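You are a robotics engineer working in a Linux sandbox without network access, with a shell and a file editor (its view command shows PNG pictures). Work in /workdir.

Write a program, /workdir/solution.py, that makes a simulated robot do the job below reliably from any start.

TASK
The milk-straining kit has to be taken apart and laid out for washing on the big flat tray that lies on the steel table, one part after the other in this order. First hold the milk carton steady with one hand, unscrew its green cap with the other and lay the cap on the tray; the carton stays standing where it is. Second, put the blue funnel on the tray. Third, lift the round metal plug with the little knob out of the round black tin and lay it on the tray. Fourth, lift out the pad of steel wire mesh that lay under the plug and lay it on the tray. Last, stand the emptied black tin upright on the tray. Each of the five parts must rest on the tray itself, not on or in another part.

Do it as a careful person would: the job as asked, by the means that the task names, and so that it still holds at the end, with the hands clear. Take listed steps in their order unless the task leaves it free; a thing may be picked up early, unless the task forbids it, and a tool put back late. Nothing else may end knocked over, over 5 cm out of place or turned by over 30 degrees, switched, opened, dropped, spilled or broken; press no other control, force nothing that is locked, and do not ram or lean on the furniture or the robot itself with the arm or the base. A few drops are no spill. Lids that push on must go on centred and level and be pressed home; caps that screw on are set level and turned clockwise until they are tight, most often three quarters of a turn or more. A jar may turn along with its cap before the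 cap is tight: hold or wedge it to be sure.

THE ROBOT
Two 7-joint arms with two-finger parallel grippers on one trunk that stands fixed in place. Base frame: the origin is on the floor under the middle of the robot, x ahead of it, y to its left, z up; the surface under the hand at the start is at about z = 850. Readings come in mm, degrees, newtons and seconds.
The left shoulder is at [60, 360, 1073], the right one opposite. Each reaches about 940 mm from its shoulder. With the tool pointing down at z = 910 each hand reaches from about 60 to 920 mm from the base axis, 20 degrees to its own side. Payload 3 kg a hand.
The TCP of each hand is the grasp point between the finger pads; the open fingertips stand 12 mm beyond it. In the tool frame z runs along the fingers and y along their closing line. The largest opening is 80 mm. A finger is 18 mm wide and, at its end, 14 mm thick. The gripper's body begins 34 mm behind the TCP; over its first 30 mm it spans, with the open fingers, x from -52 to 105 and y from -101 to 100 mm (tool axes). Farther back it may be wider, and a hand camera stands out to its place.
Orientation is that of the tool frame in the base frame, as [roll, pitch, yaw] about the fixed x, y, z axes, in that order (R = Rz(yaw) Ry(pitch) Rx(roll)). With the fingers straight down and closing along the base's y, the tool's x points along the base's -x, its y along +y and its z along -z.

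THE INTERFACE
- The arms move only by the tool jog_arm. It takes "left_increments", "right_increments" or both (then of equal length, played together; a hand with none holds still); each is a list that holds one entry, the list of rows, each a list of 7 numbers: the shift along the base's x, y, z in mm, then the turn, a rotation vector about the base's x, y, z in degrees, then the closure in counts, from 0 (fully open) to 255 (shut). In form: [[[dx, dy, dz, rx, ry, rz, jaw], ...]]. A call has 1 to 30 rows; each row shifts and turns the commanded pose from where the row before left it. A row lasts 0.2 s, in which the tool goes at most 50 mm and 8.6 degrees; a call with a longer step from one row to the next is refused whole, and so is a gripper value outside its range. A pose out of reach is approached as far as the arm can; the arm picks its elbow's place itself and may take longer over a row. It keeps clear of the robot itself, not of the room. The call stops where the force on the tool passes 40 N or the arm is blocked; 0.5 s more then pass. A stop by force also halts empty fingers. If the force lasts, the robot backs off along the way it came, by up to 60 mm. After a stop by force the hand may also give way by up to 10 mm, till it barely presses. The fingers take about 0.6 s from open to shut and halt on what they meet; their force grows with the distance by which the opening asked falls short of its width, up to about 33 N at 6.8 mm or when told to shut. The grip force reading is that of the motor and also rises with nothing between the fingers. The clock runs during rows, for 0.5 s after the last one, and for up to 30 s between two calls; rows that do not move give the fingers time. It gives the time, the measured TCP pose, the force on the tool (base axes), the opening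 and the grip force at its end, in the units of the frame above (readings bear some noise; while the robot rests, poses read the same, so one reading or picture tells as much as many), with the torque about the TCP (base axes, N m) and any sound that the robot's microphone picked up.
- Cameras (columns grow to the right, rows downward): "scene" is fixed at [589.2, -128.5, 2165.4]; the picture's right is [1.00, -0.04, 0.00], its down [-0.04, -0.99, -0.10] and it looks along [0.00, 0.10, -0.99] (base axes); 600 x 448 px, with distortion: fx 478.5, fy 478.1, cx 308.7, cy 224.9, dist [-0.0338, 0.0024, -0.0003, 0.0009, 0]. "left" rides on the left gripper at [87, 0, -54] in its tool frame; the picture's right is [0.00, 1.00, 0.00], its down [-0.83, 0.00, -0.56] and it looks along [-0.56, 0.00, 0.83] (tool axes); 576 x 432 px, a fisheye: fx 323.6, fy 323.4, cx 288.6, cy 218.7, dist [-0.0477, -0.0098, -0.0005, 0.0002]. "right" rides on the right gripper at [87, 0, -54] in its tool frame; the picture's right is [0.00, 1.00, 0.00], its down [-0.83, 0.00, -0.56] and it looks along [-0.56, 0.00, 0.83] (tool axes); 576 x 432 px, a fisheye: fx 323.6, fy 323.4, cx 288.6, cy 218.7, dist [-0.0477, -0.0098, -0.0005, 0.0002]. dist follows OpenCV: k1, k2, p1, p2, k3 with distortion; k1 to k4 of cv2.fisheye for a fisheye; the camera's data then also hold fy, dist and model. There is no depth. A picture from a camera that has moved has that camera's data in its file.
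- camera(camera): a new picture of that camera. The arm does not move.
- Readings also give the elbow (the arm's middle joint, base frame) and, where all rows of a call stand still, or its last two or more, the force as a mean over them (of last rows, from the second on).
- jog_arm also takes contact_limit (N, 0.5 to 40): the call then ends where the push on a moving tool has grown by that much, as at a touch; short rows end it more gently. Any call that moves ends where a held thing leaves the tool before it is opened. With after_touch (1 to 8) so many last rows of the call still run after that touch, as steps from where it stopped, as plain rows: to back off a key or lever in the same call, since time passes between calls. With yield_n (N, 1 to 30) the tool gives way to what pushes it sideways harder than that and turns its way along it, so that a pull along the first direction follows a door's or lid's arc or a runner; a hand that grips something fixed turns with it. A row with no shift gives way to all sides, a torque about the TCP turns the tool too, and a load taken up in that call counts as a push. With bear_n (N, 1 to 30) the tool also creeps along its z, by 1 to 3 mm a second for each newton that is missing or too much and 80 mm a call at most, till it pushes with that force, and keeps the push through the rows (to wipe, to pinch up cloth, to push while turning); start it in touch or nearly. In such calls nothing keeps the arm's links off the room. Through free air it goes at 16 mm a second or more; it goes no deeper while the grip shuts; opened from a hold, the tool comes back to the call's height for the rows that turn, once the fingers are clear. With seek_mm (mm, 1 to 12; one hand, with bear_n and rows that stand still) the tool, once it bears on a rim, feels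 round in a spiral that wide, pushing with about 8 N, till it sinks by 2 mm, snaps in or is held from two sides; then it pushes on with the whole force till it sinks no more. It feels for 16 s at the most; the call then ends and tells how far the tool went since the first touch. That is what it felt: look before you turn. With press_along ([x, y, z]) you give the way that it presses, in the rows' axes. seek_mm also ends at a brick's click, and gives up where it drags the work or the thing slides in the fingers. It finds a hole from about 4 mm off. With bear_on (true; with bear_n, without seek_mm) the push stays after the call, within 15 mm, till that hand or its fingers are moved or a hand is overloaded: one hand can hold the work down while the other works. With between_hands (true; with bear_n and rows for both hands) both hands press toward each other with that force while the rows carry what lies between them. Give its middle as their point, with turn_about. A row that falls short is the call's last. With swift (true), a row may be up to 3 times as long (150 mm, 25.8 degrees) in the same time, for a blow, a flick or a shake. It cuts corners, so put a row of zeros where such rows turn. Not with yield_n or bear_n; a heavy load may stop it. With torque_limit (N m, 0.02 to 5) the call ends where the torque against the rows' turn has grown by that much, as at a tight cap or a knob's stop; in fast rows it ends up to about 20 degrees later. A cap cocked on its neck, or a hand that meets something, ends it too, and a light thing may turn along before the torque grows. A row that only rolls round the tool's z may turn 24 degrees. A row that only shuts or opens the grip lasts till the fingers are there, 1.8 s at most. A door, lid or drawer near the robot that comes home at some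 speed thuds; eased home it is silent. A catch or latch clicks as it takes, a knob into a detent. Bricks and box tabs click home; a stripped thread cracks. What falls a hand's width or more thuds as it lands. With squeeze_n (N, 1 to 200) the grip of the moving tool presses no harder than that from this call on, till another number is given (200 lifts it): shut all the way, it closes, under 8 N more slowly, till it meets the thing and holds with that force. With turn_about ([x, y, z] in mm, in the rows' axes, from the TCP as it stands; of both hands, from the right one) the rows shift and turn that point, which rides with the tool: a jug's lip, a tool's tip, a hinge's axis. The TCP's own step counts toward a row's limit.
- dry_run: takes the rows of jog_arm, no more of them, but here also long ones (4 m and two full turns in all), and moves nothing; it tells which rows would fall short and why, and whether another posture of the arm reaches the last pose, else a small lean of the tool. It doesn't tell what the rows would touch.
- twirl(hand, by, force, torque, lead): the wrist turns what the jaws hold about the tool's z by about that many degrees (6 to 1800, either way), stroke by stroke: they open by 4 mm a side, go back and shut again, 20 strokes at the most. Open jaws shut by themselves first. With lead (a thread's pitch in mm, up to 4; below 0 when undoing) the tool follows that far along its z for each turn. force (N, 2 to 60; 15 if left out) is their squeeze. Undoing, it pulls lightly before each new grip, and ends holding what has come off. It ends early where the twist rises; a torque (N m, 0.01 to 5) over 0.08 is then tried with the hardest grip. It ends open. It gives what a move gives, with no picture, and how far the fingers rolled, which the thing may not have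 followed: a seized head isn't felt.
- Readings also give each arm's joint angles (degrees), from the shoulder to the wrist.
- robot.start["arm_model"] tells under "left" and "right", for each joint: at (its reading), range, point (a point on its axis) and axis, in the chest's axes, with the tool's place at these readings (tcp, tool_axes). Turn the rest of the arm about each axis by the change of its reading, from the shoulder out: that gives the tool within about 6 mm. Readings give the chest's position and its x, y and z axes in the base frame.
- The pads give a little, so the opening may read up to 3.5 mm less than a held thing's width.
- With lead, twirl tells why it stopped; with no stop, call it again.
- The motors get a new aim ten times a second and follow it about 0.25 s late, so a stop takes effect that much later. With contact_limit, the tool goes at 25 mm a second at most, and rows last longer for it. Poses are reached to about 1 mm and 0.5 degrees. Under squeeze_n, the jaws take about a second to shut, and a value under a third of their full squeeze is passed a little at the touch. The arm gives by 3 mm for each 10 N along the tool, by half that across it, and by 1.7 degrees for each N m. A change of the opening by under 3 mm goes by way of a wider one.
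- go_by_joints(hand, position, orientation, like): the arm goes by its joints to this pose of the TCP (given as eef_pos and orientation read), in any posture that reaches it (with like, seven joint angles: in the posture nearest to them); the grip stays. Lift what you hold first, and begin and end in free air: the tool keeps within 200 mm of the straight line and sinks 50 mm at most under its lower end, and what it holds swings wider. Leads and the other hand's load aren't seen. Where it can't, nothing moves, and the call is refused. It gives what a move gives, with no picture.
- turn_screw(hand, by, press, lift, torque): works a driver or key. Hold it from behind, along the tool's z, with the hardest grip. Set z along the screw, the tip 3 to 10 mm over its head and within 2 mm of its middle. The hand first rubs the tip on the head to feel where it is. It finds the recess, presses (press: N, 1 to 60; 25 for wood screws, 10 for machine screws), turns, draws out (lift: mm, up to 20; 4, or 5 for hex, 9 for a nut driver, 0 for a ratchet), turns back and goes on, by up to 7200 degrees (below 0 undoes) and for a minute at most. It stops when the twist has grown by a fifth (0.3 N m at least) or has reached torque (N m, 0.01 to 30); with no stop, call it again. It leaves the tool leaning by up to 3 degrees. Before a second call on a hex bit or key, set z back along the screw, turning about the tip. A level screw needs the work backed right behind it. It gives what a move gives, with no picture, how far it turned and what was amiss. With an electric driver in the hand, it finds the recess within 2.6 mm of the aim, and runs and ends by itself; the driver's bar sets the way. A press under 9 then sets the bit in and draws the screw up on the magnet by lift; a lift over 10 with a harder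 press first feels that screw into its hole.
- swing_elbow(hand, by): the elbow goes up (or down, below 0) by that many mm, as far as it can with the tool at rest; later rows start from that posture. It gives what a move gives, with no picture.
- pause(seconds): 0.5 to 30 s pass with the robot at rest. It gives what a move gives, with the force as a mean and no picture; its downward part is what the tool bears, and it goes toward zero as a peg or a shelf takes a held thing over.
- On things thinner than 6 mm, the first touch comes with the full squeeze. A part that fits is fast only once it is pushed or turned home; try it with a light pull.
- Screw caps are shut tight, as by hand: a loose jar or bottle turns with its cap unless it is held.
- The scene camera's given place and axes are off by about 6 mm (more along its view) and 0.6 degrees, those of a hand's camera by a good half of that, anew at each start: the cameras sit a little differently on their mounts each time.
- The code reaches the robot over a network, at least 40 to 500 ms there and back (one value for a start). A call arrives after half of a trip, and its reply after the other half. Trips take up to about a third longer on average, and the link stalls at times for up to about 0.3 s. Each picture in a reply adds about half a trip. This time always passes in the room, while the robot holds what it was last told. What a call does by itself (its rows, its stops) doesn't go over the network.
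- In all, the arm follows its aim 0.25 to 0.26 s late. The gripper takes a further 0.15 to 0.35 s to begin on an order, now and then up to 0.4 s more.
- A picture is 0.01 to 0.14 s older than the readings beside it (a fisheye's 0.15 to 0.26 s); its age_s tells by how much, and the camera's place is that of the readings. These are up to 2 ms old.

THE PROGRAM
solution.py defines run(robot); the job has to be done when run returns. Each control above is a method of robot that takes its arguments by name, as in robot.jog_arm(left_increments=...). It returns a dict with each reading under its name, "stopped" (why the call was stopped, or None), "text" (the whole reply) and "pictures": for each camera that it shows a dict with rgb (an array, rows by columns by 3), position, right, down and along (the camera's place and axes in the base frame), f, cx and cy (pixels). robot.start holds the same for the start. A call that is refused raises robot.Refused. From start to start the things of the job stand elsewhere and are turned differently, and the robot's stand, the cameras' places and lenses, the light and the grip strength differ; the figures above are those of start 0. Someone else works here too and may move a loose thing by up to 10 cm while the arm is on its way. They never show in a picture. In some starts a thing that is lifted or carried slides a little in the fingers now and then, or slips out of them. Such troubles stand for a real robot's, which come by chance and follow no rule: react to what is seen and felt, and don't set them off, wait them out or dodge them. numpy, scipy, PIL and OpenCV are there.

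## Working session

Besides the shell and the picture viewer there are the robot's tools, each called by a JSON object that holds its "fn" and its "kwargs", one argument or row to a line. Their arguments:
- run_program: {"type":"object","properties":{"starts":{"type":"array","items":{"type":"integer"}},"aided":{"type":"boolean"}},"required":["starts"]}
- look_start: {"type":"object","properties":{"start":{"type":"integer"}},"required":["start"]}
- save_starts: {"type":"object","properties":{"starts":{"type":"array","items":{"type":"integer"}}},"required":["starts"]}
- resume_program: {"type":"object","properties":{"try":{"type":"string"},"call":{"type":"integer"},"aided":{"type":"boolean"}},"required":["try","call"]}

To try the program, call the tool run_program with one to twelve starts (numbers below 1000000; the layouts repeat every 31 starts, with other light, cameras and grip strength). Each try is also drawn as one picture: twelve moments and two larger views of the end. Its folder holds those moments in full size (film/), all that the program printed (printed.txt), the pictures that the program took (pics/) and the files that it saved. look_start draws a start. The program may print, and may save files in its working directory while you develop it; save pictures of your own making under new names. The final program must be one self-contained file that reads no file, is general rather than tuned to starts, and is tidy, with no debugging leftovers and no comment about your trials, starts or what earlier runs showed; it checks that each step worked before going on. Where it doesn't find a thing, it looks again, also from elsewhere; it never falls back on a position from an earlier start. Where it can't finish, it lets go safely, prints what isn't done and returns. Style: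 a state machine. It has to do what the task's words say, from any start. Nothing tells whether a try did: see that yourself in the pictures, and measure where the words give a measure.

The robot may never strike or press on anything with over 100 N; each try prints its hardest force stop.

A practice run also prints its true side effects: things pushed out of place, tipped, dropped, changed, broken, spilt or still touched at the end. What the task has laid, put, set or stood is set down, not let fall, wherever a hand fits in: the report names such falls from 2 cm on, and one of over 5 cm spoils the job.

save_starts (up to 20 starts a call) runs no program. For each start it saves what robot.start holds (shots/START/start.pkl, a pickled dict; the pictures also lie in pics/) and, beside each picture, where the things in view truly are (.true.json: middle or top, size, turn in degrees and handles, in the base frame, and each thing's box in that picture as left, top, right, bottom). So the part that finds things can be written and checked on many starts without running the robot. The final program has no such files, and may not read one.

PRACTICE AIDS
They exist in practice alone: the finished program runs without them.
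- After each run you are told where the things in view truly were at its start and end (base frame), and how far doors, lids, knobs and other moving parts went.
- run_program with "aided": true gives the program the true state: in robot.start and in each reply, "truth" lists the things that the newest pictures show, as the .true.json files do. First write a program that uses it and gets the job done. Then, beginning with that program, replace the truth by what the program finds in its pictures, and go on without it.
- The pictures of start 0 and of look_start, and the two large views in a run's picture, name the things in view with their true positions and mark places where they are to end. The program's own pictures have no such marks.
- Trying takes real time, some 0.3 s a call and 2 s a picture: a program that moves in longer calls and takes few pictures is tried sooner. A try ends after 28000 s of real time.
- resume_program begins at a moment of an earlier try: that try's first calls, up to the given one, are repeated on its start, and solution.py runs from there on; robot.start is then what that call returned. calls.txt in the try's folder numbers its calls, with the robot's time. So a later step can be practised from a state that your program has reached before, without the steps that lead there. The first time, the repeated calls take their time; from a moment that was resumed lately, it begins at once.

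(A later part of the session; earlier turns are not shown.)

```bash
cd /workdir; cat src/d_plan.py
```

```text
# ---------------------------------------------------------------------------- planning

Hold = namedtuple("Hold", "score hand tcp axes back joints")

# Ways to hold the carton from the side that stay under the hand that turns the cap:
# (slope of the fingers, height of the TCP, depth of the TCP in the carton, camera on top).
HOLD_STYLES = [(0, TABLE + 172, 22, False), (5, TABLE + 170, 22, False), (10, TABLE + 164, 20, False),
               (18, TABLE + 155, 17, False), (25, TABLE + 145, 14, False),
               (0, TABLE + 120, 22, True), (8, TABLE + 112, 16, True)]
HOLD_ENTRIES = [(65, 0), (48, 0), (60, 30), (55, 55), (35, 62), (20, 68)]     # from so far back and up
CAP_GRIP = CAP_TOP + 2
TRAVEL = CAP_TOP + 55        # at this height an empty hand passes over everything
SWING_HEIGHTS = (TRAVEL + 40, TRAVEL + 90, TRAVEL + 150)     # where the holding hand may turn over
REACH = 785                  # level distance from the shoulder at which a hand can still set down


def side_axes(direction, slope, camera_up):
    frame = turn("z", direction) @ turn("y", slope)
    z, x = frame[:, 0], frame[:, 2] * (1 if camera_up else -1)
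    return np.stack([x, np.cross(z, x), z], 1)


def plan_holds(arms, things, hands=HANDS):
    """All ways to hold the carton while the other hand is on the cap, the roomiest first."""
    carton = things["carton"]
    solids = blocks({n: t for n, t in things.items() if n not in ("carton", "cap")})
    carton_block = blocks({"carton": carton})
    random = np.random.default_rng(0)
    holds = []
    for hand in hands:
        arm, turner = arms[hand], arms[OTHER[hand]]
        yaw = bearing(carton.xy - turner.shoulder)
        q_cap, cap_slack = turner.upright([[*carton.xy, CAP_GRIP + up, yaw, 0, 0] for up in (0, 70)])
        if cap_slack.min() < 3:
            continue
        sweep = [(*(carton.xy + 80 * heading(a)), CAP_GRIP + up, 30)
                 for a in range(0, 360, 30) for up in (62, 110, 160)]
        taken = np.concatenate([*turner.links(q_cap), sweep, [(*carton.xy, CAP_GRIP + 220, 50)]])
        for direction in (carton.yaw, carton.yaw + 180):
            for slope, height, depth, camera_up in HOLD_STYLES:
                axes = side_axes(direction, slope, camera_up)
                tcp = np.r_[carton.xy - (CARTON_HALF[0] - depth) * heading(direction), height]
                backs = [tcp + np.r_[-far * heading(direction), up] for far, up in HOLD_ENTRIES]
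                ways = [(np.linspace(tcp, back, 6), np.array([axes] * 6)) for back in backs]
                rooms = [min(gap(riding(np.r_[HAND_BALLS, fingers()], *way), solids).min(),
                             3 * gap(riding(HAND_BALLS, *way)[2:], carton_block).min()) for way in ways]
                entry = np.argmax(np.minimum(rooms, 27) - 1.5 * np.arange(len(rooms)))
                back = backs[entry]
                seeds = random.uniform([-60, -50, -50, 70, -160, -20, -200],
                                       [90, 60, 50, 165, 160, 170, 110], (40, 7))
                q, slack = arm.inverse(tcp, axes, seeds, 40)
                q, slack = q[slack > 4], slack[slack > 4]
                if not len(q):
                    continue
                q_back, slack_back = arm.inverse(back, axes, q)
                q_up, slack_up = arm.inverse(np.r_[back[:2], TRAVEL + 40], axes, q_back)
                links = np.concatenate([arm.links(q), arm.links(q_back)], 1)
                score = np.min([
                    np.minimum(np.minimum(slack, slack_back), slack_up + 3) * 2.5,
                    apart(links, taken) * 0.8,
                    gap(links, np.concatenate([solids, carton_block])),
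                    (links[..., 2] - links[..., 3]).min(1) - CLUTTER + 15,
                    np.full(len(q), min(rooms[entry] * 1.5, 40) - entry)], 0)
                elbow = arm.forward(q)[2][:, 3, 2]
                score += 0.03 * (elbow - 1390) - 0.04 * np.abs(q[:, 2]) - 8 * camera_up
                best = score.argmax()
                holds.append(Hold(score[best], hand, tcp, axes, back, q_back[best]))
    return sorted(holds, key=lambda hold: -hold.score)


def yaws_for(arm, xy):
    """The turns of the tool that are worth trying over a place."""
    return bearing(xy - arm.shoulder) + arm.side * np.arange(-105, 200, 15)


def room(arm, poses, solids, other, opening=80):
    """How much room the arm has at each pose, from its joints' ends, the things and the other arm."""
    q, slack = arm.upright(poses)
    balls = arm.bulk(q, opening=opening)
    return np.min([slack * 4, gap(balls, solids), apart(balls, other) - 10], 0)


def plan_look(arm, target, height, now, solids, other):
    """A pose whose camera looks at the target from that height, from straight above if it can."""
    poses, costs = [], []
    for lean, tilt in ((0, 18), (0, 30), (16, 0), (30, 0), (42, -10)):
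        for yaw in yaws_for(arm, target[:2]):
            for up in (0, 50, 100):
                angles = [yaw, tilt, 0]
                back = (height + up - target[2]) * np.tan(np.radians(lean))
                eye = np.r_[target[:2] - back * heading(yaw), height + up]
                poses.append(np.r_[eye - tool_axes(np.r_[eye, angles]) @ CAMERA_AT, angles])
                costs.append(lean * 0.7 + tilt * 0.1 + up * 0.1 + abs(yaw - now[3]) * 0.04)
    poses = np.array(poses)
    rooms = room(arm, poses, solids, other)
    best = np.argmax(np.minimum(rooms, 35) - costs - 100 * (rooms < 10))
    return poses[best] if rooms[best] >= 10 else None


def lift_needed(balls, solids, tray):
    """By how much each set of balls has to rise to pass over the things and the clutter."""
    side = level_gap(balls, solids)
    margin = np.where(solids[:, 6] > CLUTTER, 30, 18)
    over = np.where(side < balls[..., 3, None] + margin, solids[:, 6], TABLE).max(-1)
    over_tray = (np.abs(local(balls[..., :2], tray)) + balls[..., 3, None] < TRAY_HALF).all(-1)
    over = np.where(over_tray, over, np.maximum(over, CLUTTER))
    return (over + 14 - balls[..., 2] + balls[..., 3]).max(-1)


def highest(arm, path, heights):
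    """These heights along a path, lowered where the arm does not reach them."""
    poses = np.repeat(path[None], 8, 0)
    poses[..., 2] = heights - np.arange(8)[:, None] * 35
    slack = arm.upright(poses.reshape(-1, 6))[1].reshape(8, -1)
    return np.where(slack > 3, poses[..., 2], TABLE).max(0)


def plan_path(arm, start, goal, things, other, load=None):
    """Poses from start to goal: an empty hand passes over everything, a load is carried low."""
    solids, count = blocks(things), 22
    line = goal[:2] - start[:2]
    across = heading(bearing(line) + 90)
    bends = [(0.5, 0)] + [(t, d * s) for t in (0.3, 0.7) for d in (70, 150, 240) for s in (-1, 1)]
    best, best_cost = None, np.inf
    for t, aside in bends:
        corners = np.array([start[:2], start[:2] + line * t + across * aside, goal[:2]])
        gone = np.r_[0, np.cumsum(norm(np.diff(corners, axis=0)) + 1e-3)]
        path = np.linspace(start, goal, count)
        for i in (0, 1):
            path[:, i] = np.interp(np.linspace(0, gone[-1], count), gone, corners[:, i])
        cruise = highest(arm, path, np.maximum(path[:, 2], TRAVEL)) if load is None else 0
        path[:, 2] = min(start[2], goal[2], TABLE + 150)
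        for _ in range(2):
            balls = arm.bulk(arm.upright(path)[0], load)
            path[:, 2] += np.maximum(lift_needed(balls, solids, things["tray"]), 0)
        z = np.r_[start[2], np.maximum(ndimage.maximum_filter1d(path[:, 2], 3), cruise), goal[2]]
        path[:, 2] = np.minimum(np.maximum.accumulate(z), np.maximum.accumulate(z[::-1])[::-1])[1:-1]
        path = np.array([start, *path, goal])
        q, slack = arm.upright(path[1:])
        free = apart(arm.bulk(q), other)
        cost = norm(np.diff(path[:, :3], axis=0)).sum() + 3 * path[:, 2].mean()
        if load is not None:     # what slips should not fall on or into another thing
            over = level_gap(balls[:, -len(load.balls):], solids[solids[:, 6] != TRAY_TOP]) < 25
            cost += 2 * gone[-1] * over.any((1, 2)).mean()
        cost += 15 * max(35 - free[2:].min(), 0) + 15 * max(6 - slack.min(), 0)
        if slack[3 * (load is None):].min() > 1.2 and free.min() > min(12, free[0] - 1) and cost < best_cost:
            best, best_cost = path, cost
            if load is None and aside == 0 and free.min() > 35:
                break
    return best


def plan_swing(arm, start, goal, solids, other, load=None):
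    """Postures that lead from one to another by the joints, clear of the things and the other arm."""
    random = np.random.default_rng(0)
    best, best_score = None, 15
    for spread in [0] + [25] * 40:
        via = np.clip((start + goal) / 2 + random.normal(0, 1, 7) * spread, arm.low + 5, arm.high - 5)
        way = np.r_[np.linspace(start, via, 12), np.linspace(via, goal, 12)]
        balls = arm.bulk(way, load)
        own = apart(balls[:, 12:], np.array([(*arm.shoulder, z, 80) for z in (900, 1073)]))
        height = (balls[:, 4:, 2] - balls[:, 4:, 3]).min() - CLUTTER
        score = min(gap(balls, solids).min(), apart(balls, other).min(), own.min(), height, 60)
        score -= spread * 0.5
        if score > best_score:
            best, best_score = way[[6, 12, 18, 23]], score
    return best


# How each part is gripped: height of the TCP over its foot, by how much higher it may be, opening on
# the way down, squeeze, and the least and greatest opening that mean it is held.
Grip = namedtuple("Grip", "height leeway opening squeeze least most")
GRIPS = {"cap": Grip(14, 6, 56, 25, 20, 31), "funnel": Grip(102, 8, 60, 25, 9, 24),
         "plug": Grip(23, 6, 50, 30, 12, 24), "pad": Grip(15, 9, 80, 200, 25, 62),
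         "tin": Grip(48, 25, 44, 200, 1.5, 12)}
TIPPED_GRIPS = {"cap": Grip(None, 6, 56, 25, 8, 31), "funnel": Grip(None, 6, 60, 200, 9, 24),
                "plug": Grip(None, 6, 80, 200, 50, 72)}
PAD_DEPTH = 26               # the springy pad jumps out of a grip that is any higher over its foot
PAD_OFFSET = 26              # so far off the tin's middle it can be gripped that deep
OVER_RIM = 43                # with the TCP so far over the tin's foot, a level hand clears its rim


def grip_for(part, thing):
    return (TIPPED_GRIPS if thing.tipped else GRIPS)[part]


def underside(opening):
    """Points of the hand (tool axes) that would meet the tin first."""
    half = opening / 2
    points = [(17, y, -34) for y in np.linspace(0, 92, 24)] + [(17, 97, -37), (20, 101, -45), (28, 103, -68)]
    points += [(9, half + 14, 12), (9, half + 14, -4), (10, half + 26, -22)]
    points += [(-x, y, z) for x, y, z in points]
    points += [(-53, 18, -43), (74, 13, -63), (93, 13, -49), (111, 13, -71)]
    return np.array(points + [(x, -y, z) for x, y, z in points])


def inside(thing, tin):
    return norm(thing.xy - tin.xy) < TIN_WALL


def lowest(poses, opening, floor, tin=None):
    """The least height of the TCP at which the hand keeps off the floor and, inside a tin, its rim."""
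    points = np.einsum("nij,kj->nki", tool_axes(poses), underside(opening))
    ground = floor + 2
    if tin:
        walled = norm(points[..., :2] + poses[:, None, :2] - tin.xy) > TIN_WALL - 3
        ground = np.where(walled, tin.z + 74, tin.z + 6)
    return (ground - points[..., 2]).max(1)


def plan_grasps(arm, part, things, now, other):
    """The ways to grip a part, as scores and poses.

    The hand is as wide as the tin: it gets deep into it only off the middle, rolled to one side.
    For a pad that lies elsewhere in it, the pose is one from which the pad can be slid there.
    """
    thing, tin = things[part], things["tin"]
    grip, yaws = grip_for(part, thing), yaws_for(arm, thing.xy)
    point = placed(part, thing, np.array([0, 0, TIPPED[part][2] if thing.tipped else grip.height]))
    if thing.tipped:
        yaws = [yaw for yaw in thing.yaw + np.arange(-720, 721, 180) if yaws.min() <= yaw <= yaws.max()]
    beside = {name: other_thing for name, other_thing in things.items() if name != part}
    if part == "tin":
        poses = np.array([[*(thing.xy + side * TIN_WALL * heading(yaw + 90)), point[2], yaw, 0, 0]
                          for yaw in yaws for side in (-1, 1)])
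        costs = 0.02 * norm(poses[:, :2] - arm.shoulder)
    elif part != "funnel" and inside(thing, tin):
        beside = {name: near for name, near in beside.items() if name == "tray" or not inside(near, tin)}
        out = thing.xy - tin.xy
        if part == "pad":
            point[:2] = tin.xy + out * min(1, (TIN_WALL - 12 - FOOT[part]) / (norm(out) + 1e-9))
        poses = np.array([[*point, yaw, 0, roll] for yaw in yaws for roll in range(-20, 21, 10)])
        poses[:, 2] = np.maximum(point[2], lowest(poses, grip.opening, thing.z, tin))
        costs = 3 * poses[:, 2] + (2 if thing.tipped else 0.3) * np.abs(poses[:, 5])
        if part == "pad":
            deep = poses[:, 2] < thing.z + PAD_DEPTH
            astride = ~deep & (poses[:, 5] == 0) & (poses[:, 2] < tin.z + OVER_RIM)
            poses[astride, 2] = tin.z + OVER_RIM
            costs[astride] = 3 * poses[astride, 2] + np.abs(heading(poses[astride, 3]) @ out)
            poses, costs = poses[deep | astride], costs[deep | astride]
    else:
        if part == "funnel" and thing.tipped:      # the hand leans away from the cone
            poses = np.array([[*point, yaw, 40 if abs(wrap(yaw - thing.yaw)) < 90 else -25, 0] for yaw in yaws])
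        else:
            tilts = (0,) if part == "funnel" else (0, -15, 15, -30, 30)
            poses = np.array([[*(point + [0, 0, up]), yaw, tilt, 0] for yaw in yaws for tilt in tilts
                              for up in ((0, 8) if part == "pad" else (0,))])
        poses[:, 2] = np.maximum(poses[:, 2], lowest(poses, grip.opening, thing.z))
        costs = 0.8 * np.abs(poses[:, 4]) + 2 * poses[:, 2]
    rooms = np.min([room(arm, poses + [0, 0, up, 0, 0, 0], blocks(beside), other, grip.opening)
                    for up in (0, 40, 80)], 0)
    scores = np.minimum(rooms, 40) - (costs - costs.min()) - 0.03 * np.abs(poses[:, 3] - now[3])
    scores -= 4 * np.maximum(10 - rooms, 0)
    return list(zip(scores[rooms > 1], poses[rooms > 1]))


def above(pose):
    """The pose from which the hand goes down to grip."""
    return np.r_[pose[:2], max(pose[2] + 50, TABLE + 115), pose[3:5], 0]


# A held part: how it lay, its foot as seen from the TCP (turned with the tool's yaw), balls round that foot.
Load = namedtuple("Load", "hand part thing offset balls")


def loaded(hand, part, thing, pose):
    """The load of a hand that grips the thing in this pose."""
    radius = 78 if part == "funnel" else FOOT[part]
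    offset = np.r_[thing.xy, thing.z] - pose[:3]
    ring = heading(np.arange(0, 360, 20 if radius > 50 else 60)) * max(radius - 10, 0)
    points = np.c_[np.r_[ring, ring[::2] / 2], np.full(len(ring) * 3 // 2, 10)] + offset
    balls = np.c_[points @ tool_axes(pose), np.full(len(points), 10)]
    return Load(hand, part, thing, offset @ turn("z", pose[3]), balls)


# The radius that each part covers, and that it claims on the tray with room for the fingers.
FOOT = {part: max(PROFILE[part])[0] for part in PARTS}
CLAIM = {"cap": 25, "funnel": 78, "plug": 42, "pad": 55, "tin": 108}


def plan_layout(arms, things, hands, barred):
    """A spot on the tray for each part in hands (part: the hands that can bring it), and the cost.

    The first part keeps off the barred spots and off where it has fallen; parts that are not listed stay where they are.
    """
    tray = things["tray"]
    grid = square(TRAY_HALF[0], 12).reshape(-1, 2)
    grid = grid[(np.abs(grid) < TRAY_HALF - 30).all(1)]
    spots = grid @ turn("z", tray.yaw)[:2, :2].T + tray.xy

    def squeeze(slack):
        return np.exp(np.clip(-slack / 12, -20, 12))

    def crowding(part, name, xy):
        need = CLAIM[part] + CLAIM.get(name, 120) + 22 * ("funnel" in (part, name))
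        return squeeze(norm(spots - xy) - need)

    alone = {}
    for part, able in hands.items():
        far = np.min([norm(spots - arms[hand].shoulder) for hand in able], 0) - 95 * (part == "tin")
        alone[part] = squeeze((TRAY_HALF - np.abs(grid)).min(1) - 16 - CLAIM[part])
        alone[part] += squeeze((REACH - far) * 2 + 12) + far / 1500
        for name, thing in things.items():
            if name not in hands and name != "tray":
                alone[part] += crowding(part, name, thing.xy)
    first = next(iter(hands))
    if first in things and things[first].fallen:
        alone[first] += 3 * (norm(spots - things[first].xy) < 65)
    for spot in barred:
        alone[first] += 1e4 * (norm(spots - spot) < 35)
    random = np.random.default_rng(0)
    best, best_cost = None, np.inf
    for _ in range(40):
        chosen = {}
        for part in list(random.permutation(list(hands))) * 5:
            costs = alone[part] + sum(crowding(part, name, spots[i])
                                      for name, i in chosen.items() if name != part)
            chosen[part] = np.argmin(costs if part in chosen else costs * random.uniform(1, 6, len(costs)))
        cost = sum(alone[part][i] + sum(crowding(part, name, spots[j])[i] / 2
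                                        for name, j in chosen.items() if name != part)
                   for part, i in chosen.items())
        if cost < best_cost:
            best, best_cost = chosen, cost
    return {part: spots[i] for part, i in best.items()}, best_cost


def able_hands(arms, thing):
    """The hands that can be expected to reach a thing that stands on the table."""
    able = [hand for hand in HANDS if 300 < norm(thing.xy - arms[hand].shoulder) < 760]
    return able or list(HANDS)


def on_tray(part, things):
    """Whether a part rests on the tray's floor, clear of its rim and of the other parts."""
    thing = things[part]
    clear = [norm(thing.xy - things[name].xy) - FOOT[part] - FOOT[name]
             for name in PARTS if name != part and name in things]
    return min([*clear, *(TRAY_HALF - 12 - FOOT[part] - np.abs(local(thing.xy, things["tray"])))]) > 0


def rest_height(part, xy, things):
    """The height of what a part at this place would rest on."""
    if part == "plug" and "pad" in things and norm(xy - things["pad"].xy) < 30:
        return things["pad"].z + 35
    in_tin = part != "tin" and norm(xy - things["tin"].xy) < TIN_WALL
    return FLOOR if in_tin or (np.abs(local(xy, things["tray"])) < TRAY_HALF).all() else TABLE
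```

```bash
cd /workdir; cat src/e_body.py src/c_see.py
```

```text
# ---------------------------------------------------------------------------- motions

def closure(opening):
    return float(np.clip(255 * (1 - opening / 80), 0, 255))


class Body:
    """The robot's readings, pictures and plain motions."""

    def __init__(self, robot):
        self.robot, self.reading = robot, robot.start
        self.arms = {hand: Arm(robot.start, hand) for hand in HANDS}
        self.jaw = {hand: 0.0 for hand in HANDS}
        self.errors = {hand: None for hand in HANDS}
        self.gains = {}

    def tcp(self, hand):
        return np.array(self.reading[hand + "_eef_pos"])

    def axes(self, hand):
        return turn("xyz", self.reading[hand + "_orientation"])

    def joints(self, hand):
        return np.array(self.reading[hand + "_joint angles"])

    def opening(self, hand):
        return self.reading[hand + "_grip_width"]

    def pose(self, hand):
        """The pose as tool_axes takes it, with the yaw counted on as the wrist is wound."""
        angles = Rotation.from_matrix(self.axes(hand) @ np.diag([-1.0, 1, -1])).as_euler("ZYX", degrees=True)
        q = self.joints(hand)
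        wound = SIDE[hand] * (q[0] + q[2] - q[6])
        angles[0] = wound + wrap(angles[0] - wound)
        return np.r_[self.tcp(hand), angles]

    def other(self, hand):
        """The bulk of the arm that is not this hand's."""
        return self.arms[OTHER[hand]].bulk(self.joints(OTHER[hand]))[0]

    def view(self, hand, picture=None):
        """A new picture; the first one with open fingers also sets the camera's place and colours."""
        picture = picture or self.robot.camera(camera=hand)["pictures"][hand]
        if self.errors[hand] is None and self.opening(hand) > 78:
            self.errors[hand] = mount_error(picture)
        error = np.zeros(3) if self.errors[hand] is None else self.errors[hand]
        if hand not in self.gains:
            self.gains[hand] = grey_gains(HandView(picture, self.other(hand), 1, error, self.opening(hand)))
        return HandView(picture, self.other(hand), self.gains[hand], error, self.opening(hand))

    def overview(self):
        """A new picture of the fixed camera."""
        picture = self.robot.camera(camera="scene")["pictures"]["scene"]
        return View(picture, np.concatenate([self.other(hand) for hand in HANDS]))

    def call(self, control, **arguments):
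        """Run a control and keep its readings; tells why it was stopped, if it was."""
        try:
            self.reading = getattr(self.robot, control)(**arguments)
        except self.robot.Refused as refusal:
            raise Trouble(f"{control} was refused: {refusal}") from None
        return self.reading["stopped"]

    def jog(self, hand, places, frames, **limits):
        """One row to each place and frame in turn; tells whether a touch ended it."""
        places, frames = np.array([self.tcp(hand), *places]), np.array([self.axes(hand), *frames])
        twists = Rotation.from_matrix(frames[1:] @ frames[:-1].transpose(0, 2, 1)).as_rotvec(degrees=True)
        rows = np.c_[np.diff(places, axis=0), twists, np.full(len(twists), self.jaw[hand])].tolist()
        for first in range(0, len(rows), 30):
            stopped = self.call("jog_arm", **{hand + "_increments": [rows[first:first + 30]]}, **limits)
            if stopped and "left the tool" in stopped:
                raise Slip(f"the part slipped from the {hand} hand")
            if stopped and "as much as was asked" in stopped:
                return True
            if stopped:
                raise Trouble(f"the {hand} arm was stopped: {stopped}")
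        if norm(self.tcp(hand) - places[-1]) > 10:
            raise Trouble(f"the {hand} arm fell short")
        return False

    def follow(self, hand, path, step=42):
        """Go through the poses, starting and ending gently, and come to rest."""
        path = np.array([self.pose(hand), *path])
        change = np.diff(path, axis=0)
        rows = np.r_[0, np.cumsum(np.maximum(norm(change[:, :3]) / step, norm(change[:, 3:]) / 7.5) + 1e-6)]
        speeds = np.r_[0.5, np.ones(int(rows[-1])), 0.5, 0.15, 0, 0]
        ticks = np.cumsum(speeds) / speeds.sum() * rows[-1]
        poses = np.stack([np.interp(ticks, rows, column) for column in path.T], 1)
        self.jog(hand, poses[:, :3], tool_axes(poses))

    def slide(self, hand, place, axes=None, step=20, touch=None):
        """Go straight to a place; with touch (N), tells whether something was met on the way."""
        ends = np.array([self.axes(hand), self.axes(hand) if axes is None else axes])
        twist = Rotation.from_matrix(ends[1] @ ends[0].T).as_rotvec(degrees=True)
        count = int(max(norm(place - self.tcp(hand)) / step, norm(twist) / 4)) + 1
        share = np.r_[np.arange(1, count + 1) / count, 1][:, None]
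        frames = Rotation.from_rotvec(share * twist, degrees=True).as_matrix() @ ends[0]
        limits = {"contact_limit": touch} if touch else {}
        return self.jog(hand, self.tcp(hand) + share * (place - self.tcp(hand)), frames, **limits)

    def feel(self, hand, place, axes=None, step=4, touch=3):
        """Slide until something is met; a touch counts only if a second push gets no farther."""
        while self.slide(hand, place, axes, step, touch):
            met = self.tcp(hand)
            if norm(place - met) < 2:
                return False
            probe = met + (place - met) * min(1, 5 / norm(place - met))
            if self.slide(hand, probe, axes, 1, touch) and norm(self.tcp(hand) - met) < 3:
                self.slide(hand, met, axes)
                return True
        return False

    def rise(self, hand, by, step=20):
        """Go straight up by that much, or as far as the arm reaches."""
        places = self.tcp(hand) + np.outer(np.linspace(by, 0, 7), [0, 0, 1])
        slack = self.arms[hand].inverse(places, self.axes(hand), [self.joints(hand)] * 7)[1]
        self.slide(hand, places[np.argmax(np.r_[slack[:-1], 1] > 0)], step=step)

    def grip(self, hand, opening, squeeze=200):
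        """Open or shut the fingers; gives the opening that they came to."""
        self.jaw[hand] = closure(opening)
        self.call("jog_arm", **{hand + "_increments": [[[0] * 6 + [self.jaw[hand]]]]}, squeeze_n=squeeze)
        return self.opening(hand)

    def unscrew(self, hand):
        """Turn what is between the fingers for up to two turns; tells whether it came off in them."""
        stopped = self.call("twirl", hand=hand, by=-720, force=30, torque=1.0, lead=-3)
        off = "come off" in (stopped or "")
        self.jaw[hand] = closure(0 if off else self.opening(hand))
        return off

    def swing(self, hand, postures):
        """Go through the postures by the joints."""
        for q, tcp, axes in zip(postures, *self.arms[hand].forward(postures)[:2]):
            angles = Rotation.from_matrix(axes @ turn("y", 1e-3)).as_euler("xyz", degrees=True)
            stopped = self.call("go_by_joints", hand=hand, position=tcp.tolist(),
                                orientation=angles.tolist(), like=q.tolist())
            if stopped:
                raise Trouble(f"the {hand} arm was stopped: {stopped}")


# ---------------------------------------------------------------------------- pictures

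Fit = namedtuple("Fit", "score seen thing")
NO_FIT = Fit(0.0, 0.0, None)

# The outline of an open finger's black pad, as the camera sees it on the tool's plane x = 9.
PAD_OUTLINE = np.array([(40.6, -14.3), (49.2, -5.8), (49.2, 9.7), (39.6, 9.7), (37.1, 5.7),
                        (34.1, 1.7), (33.1, -3.3), (33.1, -14.3)])
WORK_AREA = (np.array([720.0, -80.0]), 620)     # middle and half width of what is searched


def lens(picture, points):
    """Pixels of points that are given in the axes of the picture's camera."""
    radius = np.hypot(points[..., 0], points[..., 1]) + 1e-9
    if picture["model"] == "fisheye":
        spread, terms = np.arctan2(radius, points[..., 2]), picture["dist"]
    else:
        spread, terms = radius / points[..., 2], picture["dist"][:2]
    scale = spread * np.polyval([*terms[::-1], 1], spread ** 2) / radius
    return np.stack([picture["f"] * points[..., 0] * scale + picture["cx"],
                     picture["fy"] * points[..., 1] * scale + picture["cy"]], -1).astype(np.float32)


def sample(image, pixels):
    return cv2.remap(image, pixels[..., 0], pixels[..., 1], cv2.INTER_LINEAR)


def blur(image, sigma):
    return cv2.GaussianBlur(image.astype(np.float32), (0, 0), sigma)


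def square(half, step):
    """The offsets of a square grid; columns run along x and rows along y."""
    ticks = np.arange(-round(half / step), round(half / step) + 1) * step
    return np.stack(np.meshgrid(ticks, ticks), -1)


def drawn(outlines, half, step):
    """Convex outlines (point sets round the origin), filled in on such a grid."""
    n = round(half / step)
    image = np.zeros((2 * n + 1, 2 * n + 1), np.uint8)
    for points in outlines:
        hull = cv2.convexHull(np.round((points / step + n) * 16).astype(np.int32))
        cv2.fillConvexPoly(image, hull, 255, shift=4)
    return image / np.float32(255)


def slopes(image, sigma):
    smooth = blur(image, sigma)
    return cv2.Sobel(smooth, -1, 1, 0, scale=1 / 8) + 1j * cv2.Sobel(smooth, -1, 0, 1, scale=1 / 8)


def edges(image, valid, sigma, contrast):
    """Edge directions as complex numbers whose size nears 1 where the step passes the contrast."""
    slope = slopes(image, sigma) * sigma * 2.5
    if slope.ndim == 3:          # of several colours; which side is the brighter is lost
        slope = np.sqrt(np.mean(slope ** 2, -1))
    usable = blur(valid, sigma) > 0.97
    return slope / np.sqrt(np.abs(slope) ** 2 + contrast ** 2) * usable, usable


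def agreement(field, kernel):
    """How well a kernel of edge directions agrees with a field of them, at every shift."""
    return sum(cv2.matchTemplate(np.float32(part(field)), np.float32(part(kernel)), cv2.TM_CCORR)
               for part in (np.real, np.imag)) / np.abs(kernel).sum()


def doubled(field):
    """Edge directions regardless of which side is the brighter."""
    return field ** 2 / (np.abs(field) + 1e-6)


def peak(scores):
    """The best score, its cell, and its offset from the middle in fractions of cells."""
    row, col = np.unravel_index(scores.argmax(), scores.shape)
    offset = np.array([col, row]) - (np.array(scores.shape[::-1]) - 1) / 2
    for i, (line, at) in enumerate(((scores[row], col), (scores[:, col], row))):
        if 0 < at < len(line) - 1:
            a, b, c = line[at - 1:at + 2]
            offset[i] += 0.5 * (a - c) / min(a - 2 * b + c, -1e-9)
    return float(scores[row, col]), (row, col), offset


def mount_error(picture):
    """How far the camera sits off its given place (tool axes), judged by the open fingers."""
    grid, rays, spots = square(26, 0.25), [], []
    middle = np.array([42.0, -2.0])
    kernel = slopes(drawn([PAD_OUTLINE - middle], 15, 0.25), 1.5)
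    for side in (-1, 1):
        plane = np.dstack([np.full(grid.shape[:2], 9), (grid + middle) * [side, 1]])
        patch = sample(picture["rgb"], lens(picture, (plane - CAMERA_AT) @ CAMERA_AXES.T))
        dark = -np.log(patch.mean(2) + 8)
        score, _, offset = peak(agreement(edges(dark, np.ones_like(dark), 2, 0.4)[0], kernel))
        if score < 0.4:
            return None
        rays.append(np.r_[9, (middle + offset * 0.25) * [side, 1]] - CAMERA_AT)
        spots.append(np.r_[9, middle * [side, 1]])
    across = [np.eye(3) - np.outer(ray, ray) / (ray @ ray) for ray in rays]
    return np.linalg.solve(sum(across), sum(a @ s for a, s in zip(across, spots))) - CAMERA_AT


class View:
    """A picture, with the balls of the robot that hide a part of it."""

    def __init__(self, picture, hiding, gains=1):
        self.picture, self.hiding = picture, hiding
        self.axes = np.array([picture["right"], picture["down"], picture["along"]])
        self.eye = np.array(picture["position"])
        self.rgb = picture["rgb"].astype(np.float32) * np.float32(gains)
        self.free = np.ones(self.rgb.shape[:2], np.float32)

    def flat(self, feature, xy, z, half, step):
        """A feature of the picture, laid on the level z round xy, and where it can be used."""
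        grid = square(half, step)
        rays = np.dstack([grid + xy, np.full(grid.shape[:2], z)]) - self.eye
        pixels = lens(self.picture, rays @ self.axes.T)
        valid = sample(self.free, pixels) > 0.99
        rays = np.float32(rays / norm(rays)[..., None])
        for ball in self.hiding:
            to = ball[:3] - self.eye
            valid &= rays @ np.float32(to) < np.sqrt(max(to @ to - ball[3] ** 2, 0))
        return sample(feature(self.rgb), pixels), valid

    def without(self, ball):
        """The same view, less what this ball covers."""
        view = copy(self)
        view.hiding = np.r_[self.hiding, [ball]]
        return view

    def cast(self, points, z):
        """Where points appear on the level z."""
        return self.eye[:2] + (points[:, :2] - self.eye[:2]) * (
            (self.eye[2] - z) / np.maximum(self.eye[2] - points[:, 2:], 1))


class HandView(View):
    """A hand camera's picture, less its dark corners and the hand's own fingers."""

    def __init__(self, picture, hiding, gains, error, opening):
        super().__init__(picture, hiding, gains)
        self.eye += self.axes.T @ CAMERA_AXES @ error
        self.free[:] = 0
        cv2.circle(self.free, (round(picture["cx"]), round(picture["cy"])), round(picture["f"] * 0.99), 1, -1)

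        def pixels(points):
            seen = (np.array(points, float) - CAMERA_AT - error) @ CAMERA_AXES.T
            return np.round(lens(picture, seen)).astype(np.int32)

        for side in (-1, 1):
            for section in (((-1, 12), (16, 12), (-1, -7), (16, -7)),
                            ((7, -4), (16, -4), (5, -36), (29, -20), (29, -36))):
                finger = [(x, side * (opening / 2 + y), z) for y, z in section for x in (-11, 11)]
                cv2.fillConvexPoly(self.free, cv2.convexHull(pixels(finger)), 0)
        body = pixels([(18, y, -31) for y in np.linspace(-160, 160, 17)])
        cv2.fillPoly(self.free, [np.r_[body, [[999, 999], [-999, 999]]].astype(np.int32)], 0)


def grey_gains(view):
    """Gains that make the steel in front of the robot grey."""
    rgb, valid = view.flat(np.asarray, np.array([750, 0]), TABLE, 300, 6)
    steel = rgb[valid] + 1
    return np.median(steel.mean(1, keepdims=True) / steel, 0)


def greenness(rgb):
    return (rgb[..., 1] - np.maximum(rgb[..., 0], rgb[..., 2])) / (rgb[..., 1] + 8)


def blueness(rgb):
    return (rgb[..., 2] - rgb[..., :2].mean(-1)) / (rgb[..., 2] + 8)


def brownness(rgb):
    red, green, blue = np.moveaxis(rgb, -1, 0)
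    return (red - blue) / (red + 8) * (green > blue) * (red > 1.2 * green)


def colours(rgb):
    return np.log(rgb + 8)


def lightness(rgb):
    return np.log(rgb.mean(-1) + 8)


def darkness(rgb):
    return -lightness(rgb)


def roughness(rgb):
    light = lightness(rgb)
    return np.log(blur(cv2.medianBlur(np.abs(light - blur(light, 2)), 5), 1.5) + 0.03)


# How each thing stands out: (feature, its step at the outline, height of the outline, half size).
LOOKS = {
    "carton": (greenness, 0.25, CARTON_SHOULDER - TABLE, 75),
    "cap": (greenness, 0.25, 8, 25),
    "funnel": (blueness, 0.25, 8, 110),
    "plug": (colours, 0.15, 3, 50),
    "pad": (roughness, 0.4, 18, 80),
    "tin": (darkness, 0.4, 75, 150),
}


def fit(view, name, guess, reach, turns=(0,)):
    """The place near the guess, and the turn among those given, where the outline fits best."""
    feature, contrast, height, size = LOOKS[name]
    level = hulls(name, guess)[..., 2].max() / 2 + guess.z / 2 if guess.tipped else guess.z + height
    step = max(norm(np.r_[guess.xy, level] - view.eye) / 330, (size + reach) / 140, size / 45, 0.9)
    field, usable = edges(*view.flat(feature, guess.xy, level, size + reach, step), 1.3, contrast)
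    sides = doubled if name == "plug" else np.asarray       # a mirror may be the brighter or the darker
    best = NO_FIT
    for angle in turns:
        thing = replace(guess, yaw=guess.yaw + angle)
        outlines = [view.cast(piece, level) - guess.xy for piece in hulls(name, thing)]
        kernel = slopes(drawn(outlines, size, step), 0.8)
        score, (row, col), offset = peak(agreement(sides(field), sides(kernel)))
        if score > best.score:
            weight = np.abs(kernel)
            seen = (usable[row:row + len(weight), col:col + len(weight)] * weight).sum() / weight.sum()
            thing.xy = guess.xy + offset * step
            best = Fit(score, seen, thing)
    return best


def refine(view, name, guess, reach):
    """Fit from coarse to fine; the score is that of the part of the outline in view."""
    if name == "carton":
        turns = range(-90, 90, 6), range(-6, 7, 2), np.arange(-2, 2.1, 0.5)
    elif guess.tipped:
        turns = range(-180, 180, 15), range(-15, 16, 5), range(-4, 5, 2)
    else:
        turns = [(0,)] * 3
    for distance, angles in zip((reach, 12, 4), turns):
        found = fit(view, name, guess, distance, angles)
        if found.seen < 0.3:
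            return NO_FIT
        guess = found.thing
    return Fit(found.score / max(found.seen, 0.6), found.seen, guess)


def recognise(view, name, guess, reach):
    """As refine, but a part that has had a fall may lie either way."""
    ways = (False, True) if guess.fallen and name in TIPPED else (False,)
    fits = [refine(view, name, replace(guess, tipped=way), reach) for way in ways]
    return max(zip(fits, ways), key=lambda pair: pair[0].score - 0.04 * pair[1])[0]


# The colours by which things are found from afar: (feature, its least value, least area).
PATCHES = {"carton": (greenness, 0.2, 2500), "funnel": (blueness, 0.3, 2500),
           "tin": (brownness, 0.22, 2500)}


def search(view, name, fallen=False):
    """The best fit at any patch of the thing's colour; for a small thing, all round the camera."""
    if name not in PATCHES:
        return max((recognise(view, name, Thing(view.eye[:2] + offset, fallen=fallen), 85)
                    for offset in square(300, 150).reshape(-1, 2)), key=lambda found: found.score)
    feature, least, area = PATCHES[name]
    level = TABLE + (4 if name == "tin" else LOOKS[name][2])
    image, valid = view.flat(feature, WORK_AREA[0], level, WORK_AREA[1], 4)
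    labels, count = ndimage.label(ndimage.binary_closing((blur(image, 1) > least) & valid))
    sizes = np.bincount(labels.ravel(), minlength=count + 1)[1:] * 16
    places = square(WORK_AREA[1], 4) + WORK_AREA[0]
    fits = [recognise(view, name, Thing(places[labels == i + 1].mean(0), fallen=fallen), 70)
            for i in np.argsort(-sizes)[:4] if sizes[i] > area]
    return max(fits, key=lambda found: found.score, default=NO_FIT)


def capped(view, carton):
    """Whether the green cap sits on the carton's white neck."""
    green, valid = view.flat(greenness, carton.xy, CAP_TOP, 6, 1)
    return (green[valid] > 0.15).sum() >= 0.6 * valid.sum()


def fit_tray(views, middle, reach, yaws, step):
    """Where the tray's rim fits best on the straight edges of all the views."""
    size = norm(TRAY_HALF) + 10
    field, weight = 0, 0
    for view in views:
        light, valid = view.flat(lightness, middle, TRAY_TOP - 4, size + reach, step / 2)
        directions, usable = edges(light, valid, 1.2, 0.06)
        field, weight = field + doubled(directions), weight + usable
    field = field / np.maximum(weight, 1)
    field = (blur(field.real, 1.5) + 1j * blur(field.imag, 1.5))[::2, ::2]
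    corners = (TRAY_HALF - 4) * [(1, 1), (1, -1), (-1, -1), (-1, 1)]
    best = NO_FIT
    for yaw in yaws:
        kernel = doubled(slopes(drawn([corners @ turn("z", yaw)[:2, :2].T], size, step), 0.9))
        score, _, offset = peak(agreement(field, kernel))
        if score > best.score:
            best = Fit(score, 1.0, Thing(middle + offset * step, TABLE, yaw))
    return best


def search_tray(views, guess=None):
    if guess is None:
        rough = fit_tray(views, np.array([850.0, -80.0]), 320, range(0, 180, 2), 6)
    else:
        rough = fit_tray(views, guess.xy, 120, guess.yaw + np.arange(-30, 31, 2), 6)
    if rough.thing is None:
        return NO_FIT
    return fit_tray(views, rough.thing.xy, 16, rough.thing.yaw + np.arange(-2, 2.1, 0.5), 4)
```

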